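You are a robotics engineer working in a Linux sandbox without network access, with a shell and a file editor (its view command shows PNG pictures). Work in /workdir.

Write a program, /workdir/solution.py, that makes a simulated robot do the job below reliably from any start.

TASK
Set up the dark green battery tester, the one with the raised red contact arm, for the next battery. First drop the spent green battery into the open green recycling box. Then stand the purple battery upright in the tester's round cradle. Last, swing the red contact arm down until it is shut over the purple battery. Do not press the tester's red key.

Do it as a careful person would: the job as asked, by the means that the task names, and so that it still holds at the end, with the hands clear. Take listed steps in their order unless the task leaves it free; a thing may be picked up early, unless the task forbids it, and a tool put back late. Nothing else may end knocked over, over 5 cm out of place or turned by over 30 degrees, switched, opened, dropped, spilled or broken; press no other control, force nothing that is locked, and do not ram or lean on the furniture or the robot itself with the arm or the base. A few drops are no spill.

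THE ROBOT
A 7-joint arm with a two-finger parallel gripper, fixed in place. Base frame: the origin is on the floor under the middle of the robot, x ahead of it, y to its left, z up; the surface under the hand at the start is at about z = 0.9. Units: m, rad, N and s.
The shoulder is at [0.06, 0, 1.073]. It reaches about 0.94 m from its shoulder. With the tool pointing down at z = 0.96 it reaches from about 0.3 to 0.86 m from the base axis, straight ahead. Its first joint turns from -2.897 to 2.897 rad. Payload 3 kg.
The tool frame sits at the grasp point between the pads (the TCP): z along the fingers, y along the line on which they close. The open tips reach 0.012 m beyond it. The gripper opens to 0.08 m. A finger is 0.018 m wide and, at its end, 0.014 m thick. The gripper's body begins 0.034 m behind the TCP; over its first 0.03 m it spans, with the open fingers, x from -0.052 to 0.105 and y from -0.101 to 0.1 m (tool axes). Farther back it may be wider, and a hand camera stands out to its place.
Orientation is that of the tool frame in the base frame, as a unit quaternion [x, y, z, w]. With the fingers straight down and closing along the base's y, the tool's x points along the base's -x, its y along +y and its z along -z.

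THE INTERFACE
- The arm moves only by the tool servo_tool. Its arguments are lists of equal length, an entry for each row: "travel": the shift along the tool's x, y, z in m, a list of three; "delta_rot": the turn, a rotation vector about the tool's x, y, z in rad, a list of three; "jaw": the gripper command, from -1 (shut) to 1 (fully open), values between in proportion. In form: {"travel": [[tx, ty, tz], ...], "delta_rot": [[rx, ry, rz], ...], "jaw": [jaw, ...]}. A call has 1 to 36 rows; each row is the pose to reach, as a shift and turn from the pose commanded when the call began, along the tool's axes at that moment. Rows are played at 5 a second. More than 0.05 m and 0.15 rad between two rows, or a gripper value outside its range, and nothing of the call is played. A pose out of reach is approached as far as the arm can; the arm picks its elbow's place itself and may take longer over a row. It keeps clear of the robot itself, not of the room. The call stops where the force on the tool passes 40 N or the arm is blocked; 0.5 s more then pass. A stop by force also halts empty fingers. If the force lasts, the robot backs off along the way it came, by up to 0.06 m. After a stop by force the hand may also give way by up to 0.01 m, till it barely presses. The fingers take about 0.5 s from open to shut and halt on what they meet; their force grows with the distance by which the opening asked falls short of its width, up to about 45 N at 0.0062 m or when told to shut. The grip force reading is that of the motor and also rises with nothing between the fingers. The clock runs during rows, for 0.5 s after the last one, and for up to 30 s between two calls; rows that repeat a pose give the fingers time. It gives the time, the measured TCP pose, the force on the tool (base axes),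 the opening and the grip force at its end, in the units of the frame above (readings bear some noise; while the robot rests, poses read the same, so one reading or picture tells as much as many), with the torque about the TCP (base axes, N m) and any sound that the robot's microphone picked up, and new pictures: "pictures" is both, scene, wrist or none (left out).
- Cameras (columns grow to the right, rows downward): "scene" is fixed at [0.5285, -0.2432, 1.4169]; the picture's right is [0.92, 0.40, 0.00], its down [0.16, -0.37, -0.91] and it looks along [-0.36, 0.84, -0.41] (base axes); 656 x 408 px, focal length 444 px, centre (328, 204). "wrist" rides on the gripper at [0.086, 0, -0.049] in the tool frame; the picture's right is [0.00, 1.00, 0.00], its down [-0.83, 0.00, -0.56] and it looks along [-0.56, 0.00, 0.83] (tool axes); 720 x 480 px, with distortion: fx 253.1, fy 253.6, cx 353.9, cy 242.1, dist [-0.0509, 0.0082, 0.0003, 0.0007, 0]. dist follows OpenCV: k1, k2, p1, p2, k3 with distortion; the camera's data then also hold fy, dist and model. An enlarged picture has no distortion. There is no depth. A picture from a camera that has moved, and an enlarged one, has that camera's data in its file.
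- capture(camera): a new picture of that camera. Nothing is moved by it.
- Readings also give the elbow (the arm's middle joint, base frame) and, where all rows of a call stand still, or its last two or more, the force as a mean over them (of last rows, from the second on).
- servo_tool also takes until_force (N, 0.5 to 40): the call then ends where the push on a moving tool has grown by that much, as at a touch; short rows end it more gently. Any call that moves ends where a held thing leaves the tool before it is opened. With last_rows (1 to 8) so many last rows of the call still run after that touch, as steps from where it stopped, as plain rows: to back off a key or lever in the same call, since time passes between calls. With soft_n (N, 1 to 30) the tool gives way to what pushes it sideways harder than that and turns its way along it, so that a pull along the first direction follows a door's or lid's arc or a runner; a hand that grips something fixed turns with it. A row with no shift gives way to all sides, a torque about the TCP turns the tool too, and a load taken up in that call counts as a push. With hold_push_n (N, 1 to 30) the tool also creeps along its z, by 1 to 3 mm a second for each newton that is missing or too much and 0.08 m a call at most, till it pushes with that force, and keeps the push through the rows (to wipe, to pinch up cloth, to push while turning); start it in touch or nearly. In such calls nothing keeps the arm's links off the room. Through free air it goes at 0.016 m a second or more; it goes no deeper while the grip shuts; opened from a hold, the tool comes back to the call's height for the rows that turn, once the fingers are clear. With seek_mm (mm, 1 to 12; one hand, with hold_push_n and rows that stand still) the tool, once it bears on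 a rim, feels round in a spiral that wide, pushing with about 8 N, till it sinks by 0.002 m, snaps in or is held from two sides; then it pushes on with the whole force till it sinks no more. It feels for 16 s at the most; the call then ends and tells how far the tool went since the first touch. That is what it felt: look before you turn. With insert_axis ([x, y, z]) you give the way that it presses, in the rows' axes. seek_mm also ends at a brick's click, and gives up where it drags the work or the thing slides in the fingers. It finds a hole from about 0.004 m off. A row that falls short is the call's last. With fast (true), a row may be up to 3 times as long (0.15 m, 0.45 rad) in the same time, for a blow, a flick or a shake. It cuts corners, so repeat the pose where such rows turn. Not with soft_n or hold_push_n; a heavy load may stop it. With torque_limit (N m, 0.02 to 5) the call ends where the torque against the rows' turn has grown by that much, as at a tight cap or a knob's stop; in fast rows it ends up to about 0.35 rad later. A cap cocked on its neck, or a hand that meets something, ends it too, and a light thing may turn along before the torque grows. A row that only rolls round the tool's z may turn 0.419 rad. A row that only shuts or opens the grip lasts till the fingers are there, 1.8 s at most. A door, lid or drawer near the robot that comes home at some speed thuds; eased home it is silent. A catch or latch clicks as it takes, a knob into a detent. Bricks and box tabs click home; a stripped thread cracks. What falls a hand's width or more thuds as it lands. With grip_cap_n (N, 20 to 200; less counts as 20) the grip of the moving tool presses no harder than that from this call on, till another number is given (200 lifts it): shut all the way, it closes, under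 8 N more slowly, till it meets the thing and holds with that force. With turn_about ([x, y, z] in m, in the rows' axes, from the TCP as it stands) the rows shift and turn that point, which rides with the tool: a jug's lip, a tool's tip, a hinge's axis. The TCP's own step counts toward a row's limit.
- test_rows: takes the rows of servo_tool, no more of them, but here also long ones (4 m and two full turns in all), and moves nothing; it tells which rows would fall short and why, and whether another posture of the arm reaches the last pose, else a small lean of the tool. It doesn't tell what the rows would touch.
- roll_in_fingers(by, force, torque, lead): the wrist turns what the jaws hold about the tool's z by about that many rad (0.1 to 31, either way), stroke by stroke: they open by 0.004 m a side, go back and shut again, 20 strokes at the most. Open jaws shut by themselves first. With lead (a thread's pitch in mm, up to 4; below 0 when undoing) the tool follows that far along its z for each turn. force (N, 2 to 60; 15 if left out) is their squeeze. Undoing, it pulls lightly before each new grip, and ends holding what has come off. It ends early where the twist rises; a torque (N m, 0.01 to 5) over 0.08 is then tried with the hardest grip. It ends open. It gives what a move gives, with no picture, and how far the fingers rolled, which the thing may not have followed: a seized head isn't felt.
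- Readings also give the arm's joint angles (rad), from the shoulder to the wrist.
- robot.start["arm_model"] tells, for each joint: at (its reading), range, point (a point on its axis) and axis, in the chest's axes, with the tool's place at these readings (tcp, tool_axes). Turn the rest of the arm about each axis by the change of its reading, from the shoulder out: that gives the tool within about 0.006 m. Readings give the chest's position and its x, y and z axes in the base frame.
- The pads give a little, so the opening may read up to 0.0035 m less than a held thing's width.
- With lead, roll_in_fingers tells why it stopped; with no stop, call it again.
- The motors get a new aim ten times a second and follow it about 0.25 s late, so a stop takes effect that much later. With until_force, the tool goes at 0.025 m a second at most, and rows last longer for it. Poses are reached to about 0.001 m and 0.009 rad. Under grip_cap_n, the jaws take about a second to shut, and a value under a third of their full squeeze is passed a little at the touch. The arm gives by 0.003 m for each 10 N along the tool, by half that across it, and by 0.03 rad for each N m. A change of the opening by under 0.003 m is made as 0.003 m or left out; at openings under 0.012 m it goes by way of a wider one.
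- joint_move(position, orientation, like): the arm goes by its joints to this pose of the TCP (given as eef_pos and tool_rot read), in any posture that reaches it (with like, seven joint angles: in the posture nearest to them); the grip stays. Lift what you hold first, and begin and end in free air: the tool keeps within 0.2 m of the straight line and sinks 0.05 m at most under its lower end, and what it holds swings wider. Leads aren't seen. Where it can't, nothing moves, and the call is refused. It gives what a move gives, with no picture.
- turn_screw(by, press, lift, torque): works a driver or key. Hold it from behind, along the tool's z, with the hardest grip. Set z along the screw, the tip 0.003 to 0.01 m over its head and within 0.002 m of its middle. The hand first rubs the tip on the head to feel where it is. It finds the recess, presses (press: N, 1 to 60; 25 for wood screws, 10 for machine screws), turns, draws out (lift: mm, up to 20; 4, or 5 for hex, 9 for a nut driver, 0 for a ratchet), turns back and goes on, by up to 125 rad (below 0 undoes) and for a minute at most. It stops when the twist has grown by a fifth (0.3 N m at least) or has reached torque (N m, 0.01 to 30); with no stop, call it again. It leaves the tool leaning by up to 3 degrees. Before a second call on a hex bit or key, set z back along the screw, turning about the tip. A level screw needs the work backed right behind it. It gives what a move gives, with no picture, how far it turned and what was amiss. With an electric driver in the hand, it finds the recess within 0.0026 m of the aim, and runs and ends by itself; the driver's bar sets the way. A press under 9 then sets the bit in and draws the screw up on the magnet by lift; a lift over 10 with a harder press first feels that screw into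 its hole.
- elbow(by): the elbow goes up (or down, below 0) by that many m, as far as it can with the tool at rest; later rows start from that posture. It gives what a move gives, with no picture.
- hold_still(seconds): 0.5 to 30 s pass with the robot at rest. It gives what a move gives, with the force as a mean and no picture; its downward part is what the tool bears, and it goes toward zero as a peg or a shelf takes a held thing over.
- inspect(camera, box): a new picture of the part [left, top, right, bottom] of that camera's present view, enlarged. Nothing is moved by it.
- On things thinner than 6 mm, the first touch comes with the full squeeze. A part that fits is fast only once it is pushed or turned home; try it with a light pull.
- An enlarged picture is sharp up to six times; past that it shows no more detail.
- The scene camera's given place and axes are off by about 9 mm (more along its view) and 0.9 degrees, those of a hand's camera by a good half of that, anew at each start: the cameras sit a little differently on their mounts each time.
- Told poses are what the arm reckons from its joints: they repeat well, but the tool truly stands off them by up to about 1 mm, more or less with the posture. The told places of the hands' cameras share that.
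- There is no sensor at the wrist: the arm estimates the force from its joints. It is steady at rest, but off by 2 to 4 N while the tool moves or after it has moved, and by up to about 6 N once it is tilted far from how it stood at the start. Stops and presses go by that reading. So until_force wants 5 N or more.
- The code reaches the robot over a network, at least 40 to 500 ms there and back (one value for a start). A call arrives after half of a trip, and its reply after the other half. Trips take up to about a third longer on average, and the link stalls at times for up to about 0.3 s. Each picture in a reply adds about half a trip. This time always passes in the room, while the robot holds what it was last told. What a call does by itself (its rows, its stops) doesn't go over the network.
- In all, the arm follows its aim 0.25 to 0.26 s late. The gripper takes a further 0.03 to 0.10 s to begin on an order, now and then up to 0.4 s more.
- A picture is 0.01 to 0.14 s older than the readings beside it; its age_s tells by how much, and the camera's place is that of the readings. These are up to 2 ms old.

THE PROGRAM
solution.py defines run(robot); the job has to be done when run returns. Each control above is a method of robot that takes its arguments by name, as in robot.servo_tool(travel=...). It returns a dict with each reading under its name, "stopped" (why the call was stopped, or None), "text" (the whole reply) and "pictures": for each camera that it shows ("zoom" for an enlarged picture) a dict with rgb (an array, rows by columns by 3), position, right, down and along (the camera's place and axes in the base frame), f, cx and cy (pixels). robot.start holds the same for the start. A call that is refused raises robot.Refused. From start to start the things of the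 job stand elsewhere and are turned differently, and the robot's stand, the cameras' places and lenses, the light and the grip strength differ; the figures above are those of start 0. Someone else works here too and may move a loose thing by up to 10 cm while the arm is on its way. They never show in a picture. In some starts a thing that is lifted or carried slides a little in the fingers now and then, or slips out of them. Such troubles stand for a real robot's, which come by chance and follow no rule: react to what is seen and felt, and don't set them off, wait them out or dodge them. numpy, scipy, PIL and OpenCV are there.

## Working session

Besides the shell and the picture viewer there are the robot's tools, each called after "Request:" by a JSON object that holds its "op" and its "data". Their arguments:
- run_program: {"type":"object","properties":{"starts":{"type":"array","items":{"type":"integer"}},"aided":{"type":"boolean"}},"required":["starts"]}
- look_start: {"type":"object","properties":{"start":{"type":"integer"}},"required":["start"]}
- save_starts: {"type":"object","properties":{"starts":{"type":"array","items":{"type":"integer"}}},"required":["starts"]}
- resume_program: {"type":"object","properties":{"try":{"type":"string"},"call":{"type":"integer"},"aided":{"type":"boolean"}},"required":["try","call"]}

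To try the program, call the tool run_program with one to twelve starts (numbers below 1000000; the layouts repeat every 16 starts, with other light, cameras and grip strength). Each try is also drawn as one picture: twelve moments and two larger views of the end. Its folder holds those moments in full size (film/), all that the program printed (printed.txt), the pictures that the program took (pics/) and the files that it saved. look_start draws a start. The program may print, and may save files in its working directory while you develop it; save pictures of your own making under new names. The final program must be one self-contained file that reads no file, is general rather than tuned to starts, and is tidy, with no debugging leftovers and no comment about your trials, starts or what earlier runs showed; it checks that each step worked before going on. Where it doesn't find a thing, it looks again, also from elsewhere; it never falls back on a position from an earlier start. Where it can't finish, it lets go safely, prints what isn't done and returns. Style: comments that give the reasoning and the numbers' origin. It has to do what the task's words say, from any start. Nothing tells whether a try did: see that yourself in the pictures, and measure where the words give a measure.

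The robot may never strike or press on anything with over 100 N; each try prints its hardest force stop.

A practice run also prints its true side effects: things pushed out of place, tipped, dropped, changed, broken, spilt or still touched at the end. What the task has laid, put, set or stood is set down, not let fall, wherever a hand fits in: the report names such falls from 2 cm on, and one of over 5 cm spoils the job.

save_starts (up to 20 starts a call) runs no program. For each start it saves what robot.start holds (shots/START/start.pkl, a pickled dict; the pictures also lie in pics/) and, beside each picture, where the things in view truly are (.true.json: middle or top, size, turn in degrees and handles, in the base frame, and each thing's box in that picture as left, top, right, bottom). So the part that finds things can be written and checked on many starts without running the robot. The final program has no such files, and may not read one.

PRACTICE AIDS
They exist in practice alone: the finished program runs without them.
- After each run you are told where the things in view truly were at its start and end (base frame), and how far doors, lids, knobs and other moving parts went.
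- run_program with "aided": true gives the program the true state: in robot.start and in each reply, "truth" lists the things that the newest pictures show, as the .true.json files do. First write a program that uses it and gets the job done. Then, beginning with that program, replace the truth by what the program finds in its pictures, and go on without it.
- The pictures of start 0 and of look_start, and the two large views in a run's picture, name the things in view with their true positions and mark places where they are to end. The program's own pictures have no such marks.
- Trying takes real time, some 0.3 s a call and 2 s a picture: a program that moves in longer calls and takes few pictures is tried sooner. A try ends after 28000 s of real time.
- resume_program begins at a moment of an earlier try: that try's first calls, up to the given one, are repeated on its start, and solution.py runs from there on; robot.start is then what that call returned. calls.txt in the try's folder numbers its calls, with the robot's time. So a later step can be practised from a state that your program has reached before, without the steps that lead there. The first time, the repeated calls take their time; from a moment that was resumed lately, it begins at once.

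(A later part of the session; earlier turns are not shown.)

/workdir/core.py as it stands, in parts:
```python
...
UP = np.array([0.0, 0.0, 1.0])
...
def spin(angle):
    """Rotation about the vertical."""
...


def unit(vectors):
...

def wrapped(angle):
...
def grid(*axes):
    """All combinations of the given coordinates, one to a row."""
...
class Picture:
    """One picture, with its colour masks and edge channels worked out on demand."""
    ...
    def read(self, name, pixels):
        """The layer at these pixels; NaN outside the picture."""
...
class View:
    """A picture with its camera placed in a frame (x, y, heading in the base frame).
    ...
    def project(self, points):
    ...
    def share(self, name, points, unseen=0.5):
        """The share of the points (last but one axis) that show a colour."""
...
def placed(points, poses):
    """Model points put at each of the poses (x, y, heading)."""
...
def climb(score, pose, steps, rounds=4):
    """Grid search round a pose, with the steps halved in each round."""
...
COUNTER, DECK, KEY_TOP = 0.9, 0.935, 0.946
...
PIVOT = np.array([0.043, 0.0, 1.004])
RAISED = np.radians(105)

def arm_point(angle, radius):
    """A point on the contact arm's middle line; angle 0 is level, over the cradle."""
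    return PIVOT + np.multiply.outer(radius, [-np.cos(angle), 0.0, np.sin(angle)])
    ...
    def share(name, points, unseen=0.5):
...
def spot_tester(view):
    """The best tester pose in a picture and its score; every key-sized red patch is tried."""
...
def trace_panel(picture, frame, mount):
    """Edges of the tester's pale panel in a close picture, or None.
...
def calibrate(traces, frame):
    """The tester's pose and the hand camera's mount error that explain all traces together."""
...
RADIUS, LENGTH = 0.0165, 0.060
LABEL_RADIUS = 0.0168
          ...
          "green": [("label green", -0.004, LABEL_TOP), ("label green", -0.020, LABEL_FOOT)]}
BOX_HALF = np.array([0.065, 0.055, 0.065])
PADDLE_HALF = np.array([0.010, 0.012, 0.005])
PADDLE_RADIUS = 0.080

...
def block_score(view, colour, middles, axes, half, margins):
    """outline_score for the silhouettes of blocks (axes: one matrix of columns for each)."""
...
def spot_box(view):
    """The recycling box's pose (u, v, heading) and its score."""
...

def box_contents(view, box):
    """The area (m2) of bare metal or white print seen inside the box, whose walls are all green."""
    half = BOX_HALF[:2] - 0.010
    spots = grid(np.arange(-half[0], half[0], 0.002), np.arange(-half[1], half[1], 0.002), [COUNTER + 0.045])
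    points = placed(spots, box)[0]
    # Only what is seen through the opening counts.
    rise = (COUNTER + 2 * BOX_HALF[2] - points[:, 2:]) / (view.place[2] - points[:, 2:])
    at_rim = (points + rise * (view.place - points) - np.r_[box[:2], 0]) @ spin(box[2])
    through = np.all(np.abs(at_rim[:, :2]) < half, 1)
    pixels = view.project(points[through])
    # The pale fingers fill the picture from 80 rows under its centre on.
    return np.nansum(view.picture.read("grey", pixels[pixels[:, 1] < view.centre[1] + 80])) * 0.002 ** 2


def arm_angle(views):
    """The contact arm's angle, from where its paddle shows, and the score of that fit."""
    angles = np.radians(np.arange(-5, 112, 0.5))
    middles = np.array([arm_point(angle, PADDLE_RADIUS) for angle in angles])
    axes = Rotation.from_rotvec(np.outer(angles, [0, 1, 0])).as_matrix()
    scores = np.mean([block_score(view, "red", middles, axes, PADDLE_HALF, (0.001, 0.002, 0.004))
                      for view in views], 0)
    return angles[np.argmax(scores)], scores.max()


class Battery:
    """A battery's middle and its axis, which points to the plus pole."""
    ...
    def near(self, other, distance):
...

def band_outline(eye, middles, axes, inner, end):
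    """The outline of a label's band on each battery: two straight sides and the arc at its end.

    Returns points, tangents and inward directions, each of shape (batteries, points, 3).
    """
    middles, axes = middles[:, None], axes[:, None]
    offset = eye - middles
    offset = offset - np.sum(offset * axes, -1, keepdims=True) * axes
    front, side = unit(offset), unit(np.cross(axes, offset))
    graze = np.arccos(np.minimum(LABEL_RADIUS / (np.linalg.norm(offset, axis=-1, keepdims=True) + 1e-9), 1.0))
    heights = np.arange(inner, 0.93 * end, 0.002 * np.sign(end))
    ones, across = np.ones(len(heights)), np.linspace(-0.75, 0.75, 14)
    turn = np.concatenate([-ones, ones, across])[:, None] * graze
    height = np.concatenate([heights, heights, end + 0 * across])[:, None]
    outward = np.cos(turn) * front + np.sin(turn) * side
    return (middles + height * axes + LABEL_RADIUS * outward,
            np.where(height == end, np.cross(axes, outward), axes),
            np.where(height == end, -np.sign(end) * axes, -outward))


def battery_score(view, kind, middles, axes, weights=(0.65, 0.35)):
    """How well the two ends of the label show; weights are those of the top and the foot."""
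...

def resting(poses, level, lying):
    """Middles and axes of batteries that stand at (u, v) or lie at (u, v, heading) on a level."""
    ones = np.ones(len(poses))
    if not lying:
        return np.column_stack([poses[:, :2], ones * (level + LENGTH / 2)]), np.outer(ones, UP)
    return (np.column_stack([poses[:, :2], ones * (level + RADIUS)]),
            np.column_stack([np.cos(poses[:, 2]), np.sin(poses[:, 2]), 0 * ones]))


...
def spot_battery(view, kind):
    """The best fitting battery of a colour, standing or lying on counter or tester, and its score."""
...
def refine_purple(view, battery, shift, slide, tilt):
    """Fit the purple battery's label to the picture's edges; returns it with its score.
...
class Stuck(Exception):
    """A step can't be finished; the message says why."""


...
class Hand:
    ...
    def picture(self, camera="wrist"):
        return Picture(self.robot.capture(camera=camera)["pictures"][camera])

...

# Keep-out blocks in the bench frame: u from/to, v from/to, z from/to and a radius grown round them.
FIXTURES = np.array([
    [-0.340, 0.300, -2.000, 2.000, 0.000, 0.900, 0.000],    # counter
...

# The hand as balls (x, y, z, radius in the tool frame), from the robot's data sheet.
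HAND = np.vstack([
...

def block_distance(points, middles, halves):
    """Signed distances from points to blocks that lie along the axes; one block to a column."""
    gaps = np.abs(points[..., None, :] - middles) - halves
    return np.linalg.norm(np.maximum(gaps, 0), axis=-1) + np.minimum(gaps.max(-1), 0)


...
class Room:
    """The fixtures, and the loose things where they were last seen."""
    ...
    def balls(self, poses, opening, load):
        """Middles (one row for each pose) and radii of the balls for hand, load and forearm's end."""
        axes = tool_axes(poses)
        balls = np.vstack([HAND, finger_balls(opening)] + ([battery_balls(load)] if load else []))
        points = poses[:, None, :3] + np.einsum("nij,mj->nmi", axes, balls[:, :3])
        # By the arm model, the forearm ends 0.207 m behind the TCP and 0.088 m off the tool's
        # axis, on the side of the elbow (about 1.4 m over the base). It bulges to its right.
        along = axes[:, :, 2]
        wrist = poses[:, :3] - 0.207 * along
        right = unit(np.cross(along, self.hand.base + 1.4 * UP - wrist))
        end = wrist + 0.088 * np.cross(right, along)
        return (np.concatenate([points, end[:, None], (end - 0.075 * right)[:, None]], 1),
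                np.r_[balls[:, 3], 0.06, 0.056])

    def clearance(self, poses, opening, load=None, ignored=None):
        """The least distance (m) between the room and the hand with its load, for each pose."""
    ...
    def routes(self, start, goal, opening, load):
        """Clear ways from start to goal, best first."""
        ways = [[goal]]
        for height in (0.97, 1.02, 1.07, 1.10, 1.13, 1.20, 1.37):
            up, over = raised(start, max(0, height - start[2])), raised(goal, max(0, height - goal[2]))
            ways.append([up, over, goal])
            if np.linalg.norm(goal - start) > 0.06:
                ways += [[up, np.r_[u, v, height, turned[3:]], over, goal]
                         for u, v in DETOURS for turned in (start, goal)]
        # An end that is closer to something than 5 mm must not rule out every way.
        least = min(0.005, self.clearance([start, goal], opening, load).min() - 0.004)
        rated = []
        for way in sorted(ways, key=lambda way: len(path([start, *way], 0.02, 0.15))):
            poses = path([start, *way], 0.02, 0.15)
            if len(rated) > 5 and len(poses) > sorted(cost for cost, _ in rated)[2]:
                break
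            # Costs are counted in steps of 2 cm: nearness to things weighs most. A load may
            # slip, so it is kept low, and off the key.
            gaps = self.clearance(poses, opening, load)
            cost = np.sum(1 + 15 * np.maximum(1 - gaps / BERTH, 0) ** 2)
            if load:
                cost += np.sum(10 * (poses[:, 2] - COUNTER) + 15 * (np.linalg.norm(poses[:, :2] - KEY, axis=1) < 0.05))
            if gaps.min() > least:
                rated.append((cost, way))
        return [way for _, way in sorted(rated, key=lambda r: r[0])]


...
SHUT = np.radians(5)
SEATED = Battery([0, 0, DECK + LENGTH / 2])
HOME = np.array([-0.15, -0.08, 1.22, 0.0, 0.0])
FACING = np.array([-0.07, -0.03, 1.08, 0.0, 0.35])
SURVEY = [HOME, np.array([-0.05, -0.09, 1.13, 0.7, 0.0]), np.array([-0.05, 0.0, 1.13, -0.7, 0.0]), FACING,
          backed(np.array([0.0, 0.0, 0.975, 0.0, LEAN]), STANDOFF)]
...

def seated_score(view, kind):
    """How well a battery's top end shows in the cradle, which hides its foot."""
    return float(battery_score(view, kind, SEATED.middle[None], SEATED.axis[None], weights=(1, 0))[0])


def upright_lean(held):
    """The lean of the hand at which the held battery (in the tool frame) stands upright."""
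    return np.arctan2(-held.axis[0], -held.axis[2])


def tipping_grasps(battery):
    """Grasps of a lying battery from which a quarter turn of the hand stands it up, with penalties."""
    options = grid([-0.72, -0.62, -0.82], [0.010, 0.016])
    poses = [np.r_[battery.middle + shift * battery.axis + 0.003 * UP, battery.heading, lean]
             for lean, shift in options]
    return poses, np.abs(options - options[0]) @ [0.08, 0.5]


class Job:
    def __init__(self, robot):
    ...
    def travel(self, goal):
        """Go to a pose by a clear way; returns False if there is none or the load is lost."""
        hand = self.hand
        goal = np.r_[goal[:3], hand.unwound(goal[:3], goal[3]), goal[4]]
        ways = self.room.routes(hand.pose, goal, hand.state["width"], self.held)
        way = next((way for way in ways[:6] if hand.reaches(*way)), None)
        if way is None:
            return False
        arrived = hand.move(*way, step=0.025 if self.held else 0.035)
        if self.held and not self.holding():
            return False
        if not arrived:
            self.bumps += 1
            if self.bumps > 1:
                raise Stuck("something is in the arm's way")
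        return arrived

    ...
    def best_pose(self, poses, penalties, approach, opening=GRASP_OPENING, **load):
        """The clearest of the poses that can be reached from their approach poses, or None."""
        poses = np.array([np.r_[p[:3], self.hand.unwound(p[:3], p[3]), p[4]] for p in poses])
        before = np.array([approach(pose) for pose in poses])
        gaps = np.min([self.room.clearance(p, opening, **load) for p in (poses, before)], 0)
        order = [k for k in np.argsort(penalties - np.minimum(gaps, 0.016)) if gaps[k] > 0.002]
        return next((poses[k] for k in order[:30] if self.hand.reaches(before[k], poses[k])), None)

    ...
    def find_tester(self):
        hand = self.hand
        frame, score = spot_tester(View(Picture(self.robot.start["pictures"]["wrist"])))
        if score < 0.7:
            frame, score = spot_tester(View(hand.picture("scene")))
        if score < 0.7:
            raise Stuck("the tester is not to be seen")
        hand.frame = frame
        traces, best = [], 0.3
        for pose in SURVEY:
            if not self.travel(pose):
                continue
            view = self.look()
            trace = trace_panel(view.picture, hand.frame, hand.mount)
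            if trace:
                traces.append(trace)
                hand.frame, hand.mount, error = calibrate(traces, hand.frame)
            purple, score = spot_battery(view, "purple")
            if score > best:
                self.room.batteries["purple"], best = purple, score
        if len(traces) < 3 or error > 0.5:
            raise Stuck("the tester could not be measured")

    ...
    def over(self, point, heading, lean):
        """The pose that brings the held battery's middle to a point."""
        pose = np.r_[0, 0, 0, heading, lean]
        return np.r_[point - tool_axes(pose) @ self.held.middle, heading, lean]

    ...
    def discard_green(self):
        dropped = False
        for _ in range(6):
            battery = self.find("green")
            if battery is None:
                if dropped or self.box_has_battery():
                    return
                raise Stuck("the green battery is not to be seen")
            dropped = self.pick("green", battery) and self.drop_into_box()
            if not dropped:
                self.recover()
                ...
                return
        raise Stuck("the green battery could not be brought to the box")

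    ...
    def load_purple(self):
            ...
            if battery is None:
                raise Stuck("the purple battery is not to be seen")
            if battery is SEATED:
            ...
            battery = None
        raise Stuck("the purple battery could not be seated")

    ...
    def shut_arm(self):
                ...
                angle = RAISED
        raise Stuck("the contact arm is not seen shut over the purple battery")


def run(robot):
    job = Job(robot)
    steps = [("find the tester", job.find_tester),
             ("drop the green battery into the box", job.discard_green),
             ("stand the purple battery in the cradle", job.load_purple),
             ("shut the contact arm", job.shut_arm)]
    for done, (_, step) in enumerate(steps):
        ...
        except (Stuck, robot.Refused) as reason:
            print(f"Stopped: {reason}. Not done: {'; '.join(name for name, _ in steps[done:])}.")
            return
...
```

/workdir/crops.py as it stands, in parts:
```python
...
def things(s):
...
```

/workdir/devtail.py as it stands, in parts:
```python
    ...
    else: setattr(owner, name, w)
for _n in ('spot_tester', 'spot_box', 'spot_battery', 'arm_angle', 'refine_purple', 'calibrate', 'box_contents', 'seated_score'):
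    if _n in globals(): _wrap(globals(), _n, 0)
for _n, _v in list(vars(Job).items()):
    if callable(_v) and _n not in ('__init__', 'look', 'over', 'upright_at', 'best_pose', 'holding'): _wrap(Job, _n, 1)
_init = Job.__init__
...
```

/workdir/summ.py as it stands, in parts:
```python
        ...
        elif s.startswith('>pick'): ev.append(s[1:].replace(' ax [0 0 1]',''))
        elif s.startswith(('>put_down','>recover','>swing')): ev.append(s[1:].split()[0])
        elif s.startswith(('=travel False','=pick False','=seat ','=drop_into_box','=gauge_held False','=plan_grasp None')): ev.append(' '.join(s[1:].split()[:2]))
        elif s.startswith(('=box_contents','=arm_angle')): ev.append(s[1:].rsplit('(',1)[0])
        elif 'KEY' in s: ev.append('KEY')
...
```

View /workdir/v/a.png

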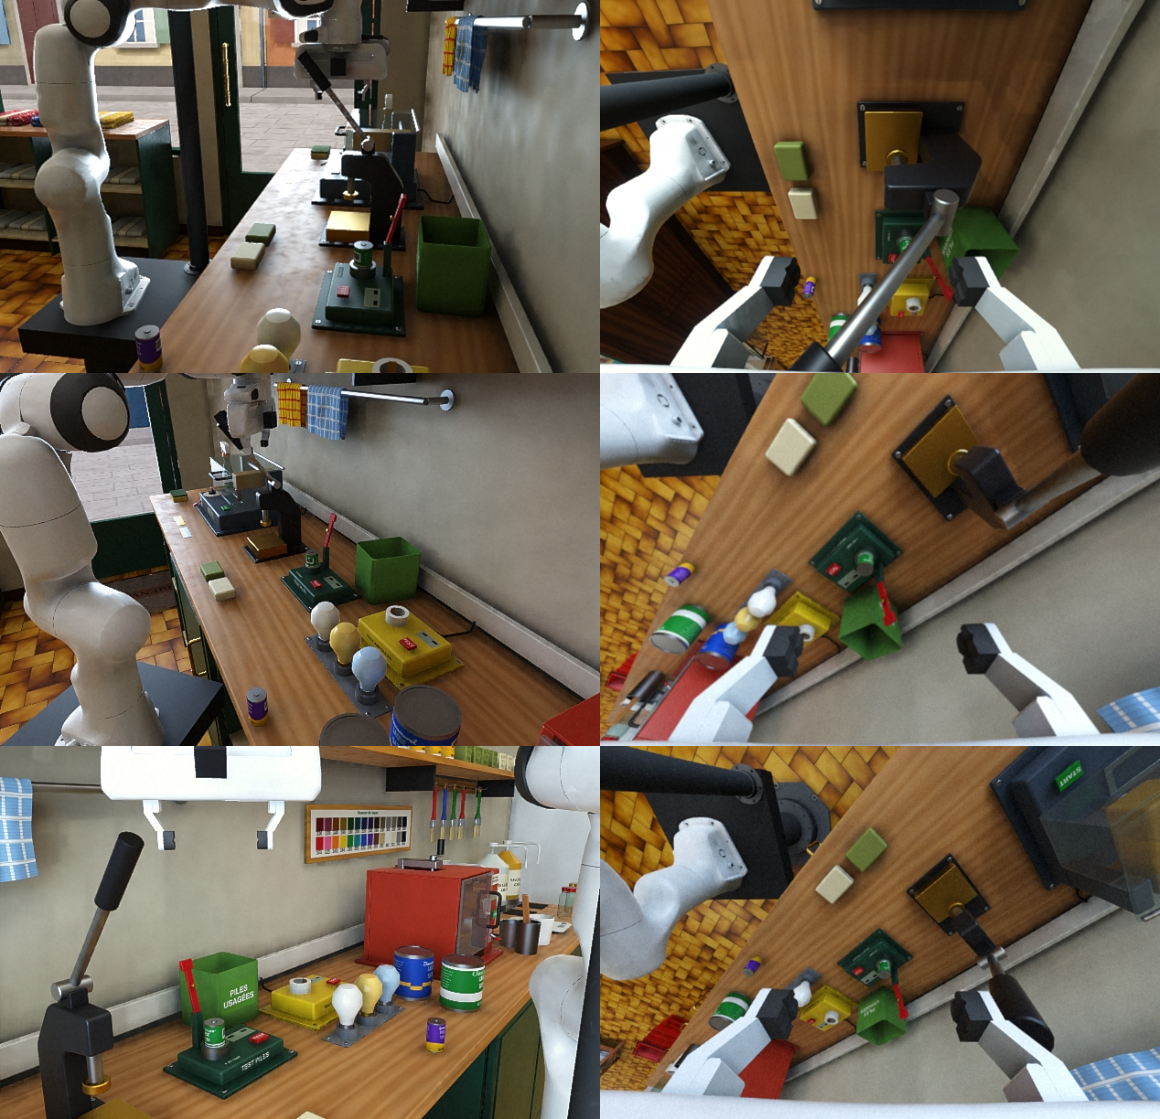

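```bash
cd /workdir && cp -r src src_v1 && cat > src/40_hand.py <<'E'


# ---------------------------------------------------------------- moving the hand

# From the robot's data sheet.
FULLY_OPEN = 0.08
SHOULDER = np.array([0.06, 0.0, 1.073])       # base frame
LENS = np.array([0.086, 0.0, -0.049])         # the hand camera, tool frame
LENS_AXIS = np.array([-0.56, 0.0, 0.83])
MOST_ROWS = 36
# A row may shift by 0.05 m and turn by 0.15 rad; these leave room for the reading's noise.
STEP, TURN = 0.035, 0.11


def tool_axes(poses):
    """The tool's axes (as columns) at poses (u, v, z, heading, lean).

    The fingers point down and lean towards the heading; the camera trails behind them.
    """
    heading, lean = poses[..., 3], poses[..., 4, None]
    forward = np.stack([np.cos(heading), np.sin(heading), 0 * heading], -1)
    left, along = np.cross(UP, forward), forward * np.sin(lean) - UP * np.cos(lean)
    return np.stack([np.cross(left, along), left, along], -1)


def backed(pose, distance):
    """The pose drawn back along the fingers."""
    return np.r_[pose[:3] - distance * tool_axes(pose)[:, 2], pose[3:]]


def raised(pose, rise):
    return pose + np.r_[0, 0, rise, 0, 0]


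def path(poses, step, turn):
    """Poses at most step (m) and turn (rad) apart, from the first one (left out) through the others."""
    rows = []
    for a, b in zip(poses, poses[1:]):
        count = max(np.linalg.norm(b[:3] - a[:3]) / step, np.linalg.norm(b[3:] - a[3:]) / turn, 1)
        rows.extend(np.linspace(a, b, int(np.ceil(count - 1e-6)) + 1)[1:])
    return np.array(rows)


class Hand:
    """The tool and its camera, in the bench frame (the base frame until the tester is found)."""

    def __init__(self, robot):
        self.robot, self.state = robot, robot.start
        self.frame, self.mount = np.zeros(3), np.zeros(6)
        self.aim, self.opening = self.reading(), FULLY_OPEN

    def reading(self):
        return np.array(self.state["eef_pos"]), Rotation.from_quat(self.state["tool_rot"])

    def to_bench(self, point):
        return spin(-self.frame[2]) @ (point - np.r_[self.frame[:2], 0])

    @property
    def shoulder(self):
        return self.to_bench(SHOULDER)

    def bearing(self, pose):
        """The direction from the shoulder to a pose."""
        away = pose[:3] - self.shoulder
        return np.arctan2(away[1], away[0])

    def unwound(self, pose):
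        """The same pose, its heading taken by whole turns to the middle of the last joint's range.

        By the arm model that middle lies 0.79 rad to the left of the bearing. Straight moves
        between such headings never run across the joint's stop.
        """
        middle = self.bearing(pose) + 0.79
        return np.r_[pose[:3], middle + wrapped(pose[3] - middle), pose[4]]

    @property
    def pose(self):
        place, turn = self.reading()
        axes = spin(-self.frame[2]) @ turn.as_matrix()
        heading, lean = np.arctan2(-axes[0, 1], axes[1, 1]), np.arctan2(-axes[2, 0], -axes[2, 2])
        return self.unwound(np.r_[self.to_bench(place), heading, lean])

    def grips(self, width):
        """Whether something this wide is squeezed; the pads make it read up to 3.5 mm less."""
        return abs(self.state["width"] + 0.001 - width) < 0.004 and self.state["grip_force"] > 8

    def rows(self, poses):
        """The poses as servo_tool wants them: relative to the pose last commanded."""
        place, turn = self.aim
        places = poses[:, :3] @ spin(self.frame[2]).T + np.r_[self.frame[:2], 0]
        turns = Rotation.from_matrix(spin(self.frame[2]) @ tool_axes(poses))
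        vectors = (turn.inv() * turns).as_rotvec()
        # Past half a turn a rotation vector flips over; the rows must go on smoothly instead.
        for k in range(1, len(vectors)):
            if np.linalg.norm(vectors[k] - vectors[k - 1]) > np.pi:
                vectors[k] -= 2 * np.pi * unit(vectors[k])
        return dict(travel=turn.inv().apply(places - place).tolist(), delta_rot=vectors.tolist(),
                    jaw=[2 * self.opening / FULLY_OPEN - 1] * len(poses))

    def reaches(self, *poses):
        """Whether the arm can go straight through the poses; nothing moves."""
        try:
            return "would fall short" not in self.robot.test_rows(
                **self.rows(path([self.pose, *poses], 0.15, 0.5)))["text"]
        except self.robot.Refused:
            return False

    def play(self, rows, **options):
        """One servo_tool call; returns whether it ran to its end."""
        self.state = self.robot.servo_tool(**rows, **options)
        place, turn = self.aim
        place, turn = place + turn.apply(rows["travel"][-1]), turn * Rotation.from_rotvec(rows["delta_rot"][-1])
        at, turned = self.reading()
        arrived = not self.state["stopped"] and np.linalg.norm(at - place) < 0.01
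        # A stop moves the commanded pose to about where the tool is. Otherwise it is known, and
        # only pulled a little towards the reading so that no error can build up.
        pull = 0.3 if arrived else 1.0
        self.aim = (place + pull * (at - place),
                    turn * Rotation.from_rotvec(pull * (turn.inv() * turned).as_rotvec()))
        return arrived

    def move(self, *poses, step=STEP, **options):
        """Go straight through the poses; returns whether the tool arrived."""
        rows = path([self.pose, *poses], step, TURN)
        return all(self.play(self.rows(rows[k:k + MOST_ROWS]), **options) for k in range(0, len(rows), MOST_ROWS))

    def set_jaws(self, opening, **options):
        self.opening = opening
        self.play(dict(travel=[[0, 0, 0]], delta_rot=[[0, 0, 0]], jaw=[2 * opening / FULLY_OPEN - 1]), **options)

    def picture(self, camera="wrist"):
        return Picture(self.robot.capture(camera=camera)["pictures"][camera])

    def look(self):
        return View(self.picture(), self.frame, self.mount)
E
python3 - <<'E'
import re
s=open('/workdir/src/50_room.py').read()
s=s.replace('''# Keep-out blocks in the bench frame: u from/to, v from/to, z from/to and a radius grown round them.
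''','''# What stands round the tester, measured on the workbench and rounded outwards, as keep-out blocks:
# u from and to, v from and to, z from and to, and a radius grown round the block.
''')
old=s[s.index('# The hand as balls'):s.index('def block_distance')]
new='''# The hand as balls (x, y, z, radius in the tool frame). The spans are the data sheet's; the
# corners of body and camera are bevelled, and the wrist is that of the arm model.
HAND = np.vstack([
    grid([-0.045, -0.025, -0.005, 0.015, 0.035], np.linspace(-0.101, 0.101, 11), [-0.034], [0]),  # body: face
    grid([-0.052, 0.035], np.linspace(-0.101, 0.101, 11), [-0.045, -0.07, -0.10], [0]),           # ... sides
    grid([-0.008], [-0.101, 0.101], [-0.064, -0.10], [0]),                                        # ... ends
    grid([0.055, 0.075], [-0.025, 0, 0.025], [-0.036], [0]),                                      # camera: lens
    grid([0.105], [-0.025, 0, 0.025], [-0.054, -0.085], [0]),                                     # ... back
    grid([0], [0], [-0.13, -0.18, -0.23], [0.052]),                                               # wrist
    grid([0.035], [-0.035], [-0.135], [0.04]),                                                    # ... its handle
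    grid([-0.018, 0.018], [-0.018, 0.018], [-0.27], [0.022]),                                     # ... its top
])
# The distance that is kept from everything where there is a choice: some three times the map's error.
BERTH = 0.03
# Heights to travel at: over the counter, the tester, the box, the raised arm and the press lever.
LEVELS = (0.97, 1.02, 1.07, 1.10, 1.13, 1.20, 1.37)
# Detours lead over the free counter before the tester, or past either side of the raised arm.
DETOURS = [(-0.13, 0.0), (-0.22, -0.08), (0.04, -0.055), (0.04, 0.055)]


'''
s=s.replace(old,new)
s=s.replace('self.hand.base + 1.4 * UP - wrist','self.hand.shoulder + 0.33 * UP - wrist').replace('(about 1.4 m over the base)','(0.33 m over the shoulder)')
s=s.replace('for height in (0.97, 1.02, 1.07, 1.10, 1.13, 1.20, 1.37):','for height in LEVELS:')
s=s.replace('''        """Clear ways from start to goal, best first."""
''','''        """Clear ways from start to goal, best first."""
        ends = self.clearance([start, goal], opening, load)
        if ends[1] < 0:
            return []
''').replace('least = min(0.005, self.clearance([start, goal], opening, load).min() - 0.004)','least = min(0.005, ends.min() - 0.004)')
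open('/workdir/src/50_room.py','w').write(s)

s=open('/workdir/src/30_things.py').read()
old=s[s.index('def box_contents'):s.index('def arm_angle')]
new='''def in_box(points, box, margin=0.0):
    """Which points lie over the box's floor, at least a margin from its walls."""
    return np.all(np.abs((points[..., :2] - box[:2]) @ spin(box[2])[:2, :2]) < BOX_HALF[:2] - margin, -1)


def box_inside(eye, box, spacing):
    """Points across the box, at the height of a battery in it, that an eye sees through the opening."""
    spots = grid(*[np.arange(-half, half, spacing) for half in BOX_HALF[:2]], [COUNTER + 0.04])
    points = placed(spots, box)[0]
    at_rim = points + (eye - points) * (RIM - points[:, 2:]) / (eye[2] - points[:, 2:])
    return points[in_box(points, box, 0.008) & in_box(at_rim, box, 0.008)]


def box_contents(view, box):
    """The area (m2) of bare metal or white print seen inside the box, whose walls are all green."""
    pixels = view.project(box_inside(view.place, box, 0.002))
    # The pale fingers fill the picture from 80 rows under its centre on.
    return np.nansum(view.picture.read("grey", pixels[pixels[:, 1] < view.centre[1] + 80])) * 0.002 ** 2


'''
s=s.replace(old,new)
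s=s.replace('''BOX_HALF = np.array([0.065, 0.055, 0.065])
''','''BOX_HALF = np.array([0.065, 0.055, 0.065])
RIM = COUNTER + 2 * BOX_HALF[2]
''')
s=s.replace('''def resting(poses''','''def seated_score(view, kind):
    """How well a battery's top end shows in the cradle, which hides its foot.

    It counts for nothing if it fits better higher up: there it would stand on the cradle's rim.
    """
    middles = SEATED.middle + np.outer([0, 0.007, CRADLE_DEPTH], UP)
    scores = battery_score(view, kind, middles, np.tile(UP, (3, 1)), weights=(1, 0))
    return float(scores[0]) if np.argmax(scores) == 0 else 0.0


def purple_in_cradle(view):
    """The share of purple on the near side of a seated battery; this also works under the shut arm."""
    towards = np.arctan2(view.place[1], view.place[0])
    turn, height = grid(towards + np.linspace(-1.1, 1.1, 15), np.linspace(-0.006, 0.012, 6)).T
    label = np.column_stack([LABEL_RADIUS * np.cos(turn), LABEL_RADIUS * np.sin(turn), height])
    return view.share("purple", SEATED.middle + label, 0.0)


def resting(poses''')
s=s.replace('''def band_outline''','''SEATED = Battery([0, 0, DECK + LENGTH / 2])


def band_outline''')
open('/workdir/src/30_things.py','w').write(s)
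s=open('/workdir/src/20_tester.py').read()
s=s.replace('RAISED = np.radians(105)\n','RAISED = np.radians(105)\nCRADLE_DEPTH = 0.013\n\n')
open('/workdir/src/20_tester.py','w').write(s)
E
cat > src/60_job.py <<'E'


# ---------------------------------------------------------------- the job

# At this lean the gripper's body stays a centimetre clear of the raised arm at the cradle.
LEAN = 0.4
# By the arm model the wrist is straight when it leans some 0.55 rad away from the shoulder at
# the counter's height. Beyond that it flips over and can't come back, so stay short of it.
MOST_FORWARD = 0.45
# A standing battery is taken this far under its top; so far it can slide and still be held.
GRASP_DEPTH = 0.020
# 14 mm of play on either side of a battery, and 12 mm on either side of the paddle.
GRASP_OPENING, PADDLE_OPENING = 0.062, 0.048
# From this far back the fingertips are clear of a battery, and the camera sees it whole.
STANDOFF = 0.055
# The least force (N) that counts as a touch: the arm's estimate is off by up to 4 N in motion.
TOUCH = 7
# The arm lies on the battery at about 2 degrees, and is measured to about as much.
SHUT = np.radians(5)

# Poses (u, v, z, heading, lean). HOME overlooks the work from the free side of the counter,
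# FACING shows cradle and arm, and the survey sees the tester from several sides and heights.
HOME = np.array([-0.15, -0.08, 1.22, 0.0, 0.0])
FACING = np.array([-0.07, -0.03, 1.08, 0.0, 0.35])
SURVEY = [HOME, np.array([-0.05, -0.09, 1.13, 0.7, 0.0]), np.array([-0.05, 0.0, 1.13, -0.7, 0.0]), FACING,
          backed(np.array([0.0, 0.0, DECK + LENGTH - GRASP_DEPTH, 0.0, LEAN]), STANDOFF)]
# Together these show the counter before, beside and behind the tester.
LOOKOUTS = np.array([[-0.18, 0.00, 1.12, -0.9, 0.2], [-0.20, -0.33, 1.12, 1.2, 0.2], [-0.20, -0.15, 1.17, 0.0, 0.0],
                     [-0.18, 0.02, 1.15, 0.7, 0.2], [0.08, -0.24, 1.10, 1.3, 0.0], [0.06, 0.06, 1.12, -0.7, 0.0]])
# The free counter before the tester, where a battery can be set down; the best places come first.
FREE_U, FREE_V = [-0.19, -0.16, -0.22], [-0.08, -0.12, -0.04, -0.18]
HEADINGS = np.radians(np.arange(-180, 180, 15))


class Stuck(Exception):
    """A step can't be finished; the message says why."""


def upright_lean(held):
    """The lean of the hand at which the held battery (in the tool frame) stands plus pole up."""
    return np.arctan2(-held.axis[0], -held.axis[2])


def grasps(kind, battery):
    """Groups of grasp poses with their penalties (in m of clearance), the best group first."""
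    if battery.tilt < 0.5:
        options = grid(HEADINGS, [LEAN, 0.33, 0.15], [GRASP_DEPTH, 0.013])
        yield ([np.r_[battery.middle + (LENGTH / 2 - depth) * UP, heading, lean] for heading, lean, depth in options],
               np.abs(options - [0, LEAN, GRASP_DEPTH]) @ [0.002, 0.05, 0.7])
        return
    # 3 mm over a lying battery's axis the fingertips stay 5 mm off what it lies on.
    middle = battery.middle + 0.003 * UP
    if kind == "purple":
        # Taken near its plus pole with the hand leaning over that pole, it stands up when the
        # hand leans back by 1.1 rad; the gripper's body then just clears the counter.
        options = grid([0.45, 0.55, 0.35], [0.014])
        yield ([np.r_[middle + shift * battery.axis, battery.heading + np.pi, lean] for lean, shift in options],
               0.04 * np.abs(options[:, 0] - 0.45))
    options = grid([0, np.pi], [0, 0.25, -0.25, -0.5], [0, 0.012, -0.012])
    yield ([np.r_[middle + shift * battery.axis, battery.heading + turn, lean] for turn, lean, shift in options],
           np.abs(options) @ [0.0003, 0.008, 0.3])


class Job:
    def __init__(self, robot):
        self.robot, self.hand = robot, Hand(robot)
        self.room = Room(self.hand)
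        # The battery in the fingers: its colour, and how it lies in the tool frame.
        self.kind, self.held = None, None
        self.bumps = 0

    # ---- getting about

    def travel(self, goal):
        """Go to a pose by a clear way; returns False if there is none or the load is lost."""
        hand, start, width = self.hand, self.hand.pose, self.hand.state["width"]
        ways = self.room.routes(start, hand.unwound(goal), width, self.held)
        way = next((way for way in ways[:6] if hand.reaches(*way)), None)
        if way is None:
            return False
        # A stop takes 0.25 s to work, so the steps are split up where something is near.
        poses = path([start, *way], 0.025 if self.held else STEP, TURN)
        gaps = self.room.clearance(poses, width, self.held)
        parts = 1 + (gaps < 0.7 * BERTH) + (gaps < 0.35 * BERTH).astype(int)
        arrived = hand.move(*np.vstack([np.linspace(a, b, n + 1)[1:]
                                        for a, b, n in zip([start, *poses], poses, parts)]))
        if self.held and not self.holding():
            return False
        self.bumps += not arrived
        if not arrived and self.bumps > 2:
            raise Stuck("something is in the arm's way")
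        return arrived

    def best_pose(self, poses, penalties, approach=lambda pose: pose, **things):
        """The clearest of the poses that can be reached from their approach poses, or None."""
        hand = self.hand
        poses = np.array([hand.unwound(pose) for pose in poses])
        before = np.array([approach(pose) for pose in poses])
        gaps = np.minimum(self.room.clearance(before, GRASP_OPENING, **things),
                          self.room.clearance(poses, GRASP_OPENING, ignored=things.get("ignored")))
        # Past half the berth, more clearance is worth nothing.
        order = [k for k in np.argsort(penalties - np.minimum(gaps, BERTH / 2))
                 if gaps[k] > 0.002 and poses[k, 4] * np.cos(poses[k, 3] - hand.bearing(poses[k])) <= MOST_FORWARD]
        return next((poses[k] for k in order[:30] if hand.reaches(before[k], poses[k])), None)

    def look(self):
        """A new picture from the hand. The box may be moved at any time, so it is looked for in each."""
        view = self.hand.look()
        if view.place[2] > RIM + 0.03:
            box, score = spot_box(view)
            if score > 0.6:
                self.room.box = box
        return view

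    # ---- finding the tester

    def first_views(self):
        """Pictures to look for the tester in: those at hand, then from higher up and turned."""
        yield from (Picture(self.robot.start["pictures"][camera]) for camera in ("wrist", "scene"))
        above = raised(self.hand.pose, 0.06)
        for turn in (0.0, 0.8, -0.8):
            self.hand.move(above + [0, 0, 0, turn, 0], until_force=TOUCH)
            yield from (self.hand.picture(camera) for camera in ("wrist", "scene"))

    def edge_away(self):
        """The hand may begin right beside the press lever: first shift it to where it is freer."""
        start = self.hand.pose
        shifts = grid([0, -0.025, 0.025], [0, -0.025, 0.025], [0, 0.025], [0], [0])
        gaps = [np.minimum(self.room.clearance(start + part * shifts, FULLY_OPEN), BERTH) for part in (0.3, 1.0)]
        self.hand.move(start + shifts[np.argmax(np.sum(gaps, 0))], step=0.01)

    def find_tester(self):
        hand = self.hand
        fits = (spot_tester(View(picture)) for picture in self.first_views())
        frame = next((frame for frame, score in fits if score > 0.7), None)
        if frame is None:
            raise Stuck("the tester is not to be seen")
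        hand.frame = frame
        self.edge_away()
        # The cradle leaves a battery 2 mm of play, and the camera's told place is off by 5 mm.
        # Views of the tester's panel from several sides settle both that and the tester's pose.
        traces, error, best = [], np.inf, 0.3
        for count, pose in enumerate(2 * SURVEY, 1):
            if self.travel(pose):
                view = self.look()
                trace = trace_panel(view.picture, hand.frame, hand.mount)
                if trace:
                    traces.append(trace)
                    hand.frame, hand.mount, error = calibrate(traces, hand.frame)
                purple, score = spot_battery(view, "purple")
                if score > best:
                    self.room.batteries["purple"], best = purple, score
            if count >= len(SURVEY) and len(traces) >= 3 and error < 0.5:
                return
        raise Stuck("the tester could not be measured")

    # ---- finding, taking and setting down a battery

    def sight(self, kind, view=None):
        """The battery of that colour as a picture shows it, or None."""
        view = view or self.look()
        battery, score = SEATED, seated_score(view, kind)
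        if score < 0.55:
            battery, score = spot_battery(view, kind)
        if score < 0.45:
            return None
        self.room.batteries[kind] = battery
        return battery

    def find(self, kind):
        """Look for a battery from here, from farther back, from the lookouts and with the scene camera."""
        battery = self.sight(kind)
        for pose in [backed(raised(self.hand.pose, 0.04), 0.06), *LOOKOUTS, HOME]:
            if battery is None and self.travel(pose):
                battery = self.sight(kind)
        return battery or self.sight(kind, View(self.hand.picture("scene"), self.hand.frame))

    def holding(self):
        return self.held is not None and self.hand.grips(2 * RADIUS)

    def plan_grasp(self, kind, battery):
        options = (self.best_pose(poses, penalties, lambda pose: backed(pose, STANDOFF), ignored=kind)
                   for poses, penalties in grasps(kind, battery))
        return next((pose for pose in options if pose is not None), None)

    def pick(self, kind, battery):
        """Take a battery and lift it; returns whether it is in the fingers."""
        hand = self.hand
        hand.set_jaws(GRASP_OPENING)
        # It may roll or be moved meanwhile, so go on only when a close look finds it where it was.
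        for _ in range(8):
            grasp = self.plan_grasp(kind, battery)
            if grasp is None or not self.travel(backed(grasp, STANDOFF)):
                return False
            expected, battery = battery, self.sight(kind)
            if battery is None:
                return False
            if battery.near(expected, 0.003):
                break
        else:
            return False
        grasp[:3] += battery.middle - expected.middle
        if not hand.move(grasp, step=0.01, until_force=TOUCH + 3):
            return False
        hand.set_jaws(0.0, grip_cap_n=200)
        if not hand.grips(2 * RADIUS):
            return False
        # The pads centre the battery between them and turn it parallel to their faces.
        pose = hand.pose
        axes = tool_axes(pose) * [1, 0, 1]
        self.kind, self.held = kind, Battery((battery.middle - pose[:3]) @ axes, battery.axis @ axes)
        del self.room.batteries[kind]
        lift = 0.025 + (CRADLE_DEPTH + 0.007) * (battery is SEATED)
        return hand.move(raised(grasp, lift), step=0.01) and self.holding()

    def over(self, point, heading, lean):
        """The pose that brings the held battery's middle to a point."""
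        return np.r_[point - tool_axes(np.r_[0, 0, 0, heading, lean]) @ self.held.middle, heading, lean]

    def upright_at(self, u, v, foot, heading):
        return self.over(np.r_[u, v, foot + LENGTH / 2], heading, upright_lean(self.held))

    def release(self):
        """Open, and draw the fingers off: back or up, whichever is freer."""
        pose = self.hand.pose
        if self.holding():
            axes = tool_axes(pose)
            self.room.batteries[self.kind] = Battery(pose[:3] + axes @ self.held.middle, axes @ self.held.axis)
        self.held = None
        self.hand.set_jaws(GRASP_OPENING)
        ways = np.array([backed(pose, STANDOFF), raised(pose, STANDOFF)])
        gaps = np.minimum(self.room.clearance(ways, GRASP_OPENING, ignored=self.kind), BERTH)
        self.hand.move(ways[np.argmax(gaps)], step=0.015)

    def rests(self):
        """Groups of poses that rest the held battery on the free counter, with their penalties."""
        lean = upright_lean(self.held)
        options = grid(FREE_U, FREE_V, HEADINGS[::2])
        penalties = np.abs(options - [FREE_U[0], FREE_V[0], 0]) @ [0.03, 0.03, 0.003]
        if abs(lean) < 1.35:
            yield [self.upright_at(u, v, COUNTER, heading) for u, v, heading in options], penalties
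        # Where the grasp doesn't allow that, lay it with its plus pole towards the robot: from
        # there it can be taken so as to stand it up.
        turn, level = (np.pi, lean - np.pi / 2) if lean > 0 else (0.0, lean + np.pi / 2)
        yield [self.over(np.r_[u, v, COUNTER + RADIUS], heading + turn, level) for u, v, heading in options], penalties

    def put_down(self):
        """Lower the held battery onto the counter until it touches."""
        for poses, penalties in self.rests():
            rest = self.best_pose(poses, penalties, lambda pose: raised(pose, GRASP_DEPTH), load=self.held)
            if rest is not None and self.travel(raised(rest, GRASP_DEPTH)):
                self.hand.move(raised(rest, -0.007), step=0.004, until_force=TOUCH)
                return
            if not self.holding():
                return
        # With no way to a free place, whatever lies under it has to do.
        pose = self.hand.pose
        self.hand.move(raised(pose, COUNTER + 0.01 - pose[2]), until_force=TOUCH)

    def let_go(self):
        """End with the hand empty, open and a little way back, whatever it was doing."""
        if self.holding():
            self.put_down()
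        if self.hand.state["width"] < 0.02:
            # The battery has slipped out and may lie right beside the fingers.
            self.hand.move(raised(self.hand.pose, 0.02), step=0.01)
        self.release()

    # ---- step 1: the green battery into the box

    def hover_over_box(self):
        """Bring the held battery over the box's middle; returns whether it is there."""
        room = self.room
        for _ in range(5):
            box = room.box
            # A small lean lets the hand come lowest and the camera look in afterwards.
            options = grid(HEADINGS[6:19], [0.25, 0.4, 0.5], [0, -0.012])
            poses = [self.over(np.r_[box[0] + shift, box[1], RIM + LENGTH / 2 + 0.015], heading, lean)
                     for heading, lean, shift in options]
            hover = self.best_pose(poses, np.abs(options - [0, 0.25, 0]) @ [0.002, 0.01, 0.1], load=self.held)
            if hover is None or not self.travel(hover):
                return False
            # The opening leaves 35 mm of play; the second look shows whether the box stands still.
            for _ in range(4):
                before = room.box
                self.look()
                if np.linalg.norm(room.box[:2] - before[:2]) < 0.005:
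                    break
            if np.linalg.norm(room.box[:2] - box[:2]) < 0.016:
                return True
        return False

    def drop_into_box(self):
        """Returns whether the battery was let go over the box's opening."""
        hand = self.hand
        # Plan as if it hung as low in the fingers as it can.
        self.held = Battery(self.held.middle - GRASP_DEPTH * UP @ tool_axes(hand.pose), self.held.axis)
        if not self.hover_over_box():
            return False
        # The shorter the fall the better: go down till the hand is 1 cm from the rim.
        hover = hand.pose
        lower = np.array([raised(hover, -drop) for drop in np.arange(0, 0.08, 0.005)])
        free = np.sum(np.cumprod(self.room.clearance(lower[1:], GRASP_OPENING) > 0.010))
        if not (hand.move(lower[free], step=0.01, until_force=TOUCH + 3) and self.holding()):
            return False
        self.held = None
        hand.set_jaws(GRASP_OPENING)
        hand.move(raised(hand.pose, 0.01))
        return True

    def box_has_battery(self):
        """Look down into the box, from the nearest pose that shows most of its floor."""
        box, now = self.room.box, self.hand.pose
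        poses = grid(box[0] + np.array([0.02, 0, -0.02]), box[1] + np.array([0, -0.03, 0.03]), [1.075, 1.10],
                     now[3] + np.array([0, -0.4, 0.4, -0.8, 0.8]), [0.1, 0.2, 0.3])
        hidden = []
        for pose, axes in zip(poses, tool_axes(poses)):
            eye = pose[:3] + axes @ LENS
            # The picture reaches 42 degrees from its centre; the whole floor has 120 points.
            seen = unit(box_inside(eye, box, 0.01) - eye) @ axes @ LENS_AXIS > np.cos(np.radians(42))
            hidden.append(1 - np.sum(seen) / 120)
        pose = self.best_pose(poses, 0.03 * np.array(hidden) + 0.003 * np.abs(poses[:, 3] - now[3]))
        if pose is not None:
            self.travel(pose)
        # A battery's cap alone measures 8 cm2, and an empty box shows none.
        return box_contents(self.look(), self.room.box) > 0.5e-4

    def discard_green(self):
        for pose in LOOKOUTS:
            if self.room.box is None and self.travel(pose):
                self.look()
        if self.room.box is None:
            raise Stuck("the recycling box is not to be seen")
        dropped = False
        for _ in range(8):
            battery = self.find("green")
            if battery is None:
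                # Let go over the opening and nowhere outside: it is in a corner of the box.
                if dropped or self.box_has_battery():
                    return
                raise Stuck("the green battery is not to be seen")
            if in_box(battery.middle, self.room.box):
                return
            dropped = self.pick("green", battery) and self.drop_into_box()
            if not dropped:
                self.let_go()
            if in_box(self.hand.pose, self.room.box, -0.04) and self.box_has_battery():
                return
        raise Stuck("the green battery could not be brought to the box")

    # ---- step 2: the purple battery into the cradle

    def gauge_held(self):
        """Measure how the purple battery sits in the fingers now, as it may have slid."""
        view, pose = self.look(), self.hand.pose
        axes = tool_axes(pose)

        def slid(moves):
            # Between the pads it can shift along the tool's x and z and turn about its y.
            turns = Rotation.from_rotvec(np.outer(moves[:, 2], [0, 1, 0]))
            middles = turns.apply(self.held.middle) + moves[:, [0]] * [1, 0, 0] + moves[:, [1]] * [0, 0, 1]
            return pose[:3] + middles @ axes.T, turns.apply(self.held.axis) @ axes.T

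        def score(moves):
            return battery_score(view, "purple", *slid(moves))

        moves = grid(np.arange(-0.025, 0.026, 0.005), np.arange(-0.015, 0.031, 0.005), np.arange(-0.6, 0.61, 0.15))
        move, _ = climb(score, moves[np.argmax(score(moves))], [0.002, 0.002, 0.05], 3)
        battery, fit = refine_purple(view, Battery(*(x[0] for x in slid(move[None]))), 0.003, 0.003, 0.05)
        if fit > 0.6:
            self.held = Battery((battery.middle - pose[:3]) @ axes, battery.axis @ axes)

    def cradle_heading(self):
        """The heading at which the battery, as it is held, can be lowered into the cradle, or None."""
        if not 0 < upright_lean(self.held) < 0.8:
            return None
        headings = HEADINGS[8:17]
        pose = self.best_pose([self.upright_at(0, 0, DECK, heading) for heading in headings],
                              0.004 * np.abs(headings), lambda pose: raised(pose, 0.04))
        return None if pose is None else pose[3]

    def seat(self):
        """Stand the held battery in the cradle and let go; returns whether that was done."""
        hand = self.hand
        # It is carried low to just before the tester, and only there lifted over the cradle's rim.
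        for u, foot in ((-0.115, DECK - 0.005), (0.0, DECK + CRADLE_DEPTH + GRASP_DEPTH + 0.004)):
            heading = self.cradle_heading()
            if heading is None or not self.travel(self.upright_at(u, 0, foot, heading)):
                return False
            self.gauge_held()
        for attempt in range(4):
            hand.move(self.upright_at(0, 0, DECK + 2 * CRADLE_DEPTH, heading), step=0.008, until_force=TOUCH)
            if not self.holding():
                break
            self.gauge_held()
            # Aim 5 mm under the cradle's floor, so that the touch ends the move.
            hand.move(*[self.upright_at(0, 0, DECK + rise, heading) for rise in (CRADLE_DEPTH + 0.01, -0.005)],
                      step=0.004, until_force=TOUCH + 2 * attempt)
            if not self.holding():
                break
            if seated_score(self.look(), "purple") > 0.55:
                self.release()
                return True
            if not (hand.move(raised(hand.pose, 0.02), step=0.01) and self.holding()):
                break
            self.gauge_held()
        return False

    def load_purple(self):
        battery = self.room.batteries.get("purple")
        # A fallen battery takes up to three rounds: to lay it right, to stand it up, to seat it.
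        for _ in range(16):
            battery = battery or self.find("purple")
            if battery is None:
                raise Stuck("the purple battery is not to be seen")
            if battery is SEATED:
                return
            if not (self.pick("purple", battery) and self.seat()):
                self.let_go()
            battery = None
        raise Stuck("the purple battery could not be seated")

    # ---- step 3: the contact arm

    def swing(self, start):
        """Take the paddle by its sides and lead it along its arc until it bears on the battery."""
        hand = self.hand

        def at(angle):
            # The slight lean keeps the wrist out from under the shelf.
            return np.r_[arm_point(angle, PADDLE_RADIUS), 0.0, 0.15]

        hand.set_jaws(PADDLE_OPENING)
        if not self.travel(backed(at(start), 0.03)):
            return
        if hand.move(at(start), step=0.01, until_force=TOUCH + 3):
            # A light grip lets the paddle turn between the pads; it needs a second to build up.
            hand.set_jaws(0.0, grip_cap_n=20)
            hand.set_jaws(0.0)
            if hand.grips(2 * PADDLE_HALF[1]):
                arc = [at(angle) for angle in np.arange(start, np.radians(9), -np.radians(5))]
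                if hand.move(at(start), *arc[1:]):
                    hand.move(*[at(angle) for angle in np.radians(np.arange(8, -5, -2))], until_force=TOUCH + 1)
        hand.set_jaws(PADDLE_OPENING)
        hand.move(backed(hand.pose, 0.035))

    def shut_arm(self):
        angle = RAISED
        for _ in range(3):
            self.swing(angle)
            self.travel(FACING)
            view = self.look()
            angle, score = arm_angle(view)
            if score > 0.4 and angle < SHUT:
                # Print and bar code cover up to half of the label's near side.
                if purple_in_cradle(view) < 0.2:
                    raise Stuck("the purple battery is not under the arm")
                return
            # Near its top stop the paddle is seen end on, and its angle can't be told.
            if score < 0.4 or angle > np.radians(85):
                angle = RAISED
        raise Stuck("the contact arm is not seen shut")

    def withdraw(self):
        """Leave nothing in the fingers and take the hand clear of the work."""
        self.bumps = 0
        if self.hand.frame.any():
            if self.hand.opening == 0:
                self.let_go()
            self.travel(HOME)


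def run(robot):
    job = Job(robot)
    steps = [("find the tester", job.find_tester),
             ("drop the green battery into the box", job.discard_green),
             ("stand the purple battery in the cradle", job.load_purple),
             ("shut the contact arm", job.shut_arm)]
    try:
        while steps:
            steps[0][1]()
            steps.pop(0)
    except (Stuck, robot.Refused) as reason:
        print(f"Stopped: {reason}.")
    try:
        job.withdraw()
    except (Stuck, robot.Refused) as reason:
        print(f"The hand could not be taken clear: {reason}.")
    print(f"Not done: {'; '.join(name for name, _ in steps)}." if steps else "Done.")
E
python3 - <<'E'
s=open('/workdir/src/30_things.py').read()
s=s.replace('def arm_angle(views):','def arm_angle(view):').replace('''    scores = np.mean([block_score(view, "red", middles, axes, PADDLE_HALF, (0.001, 0.002, 0.004))
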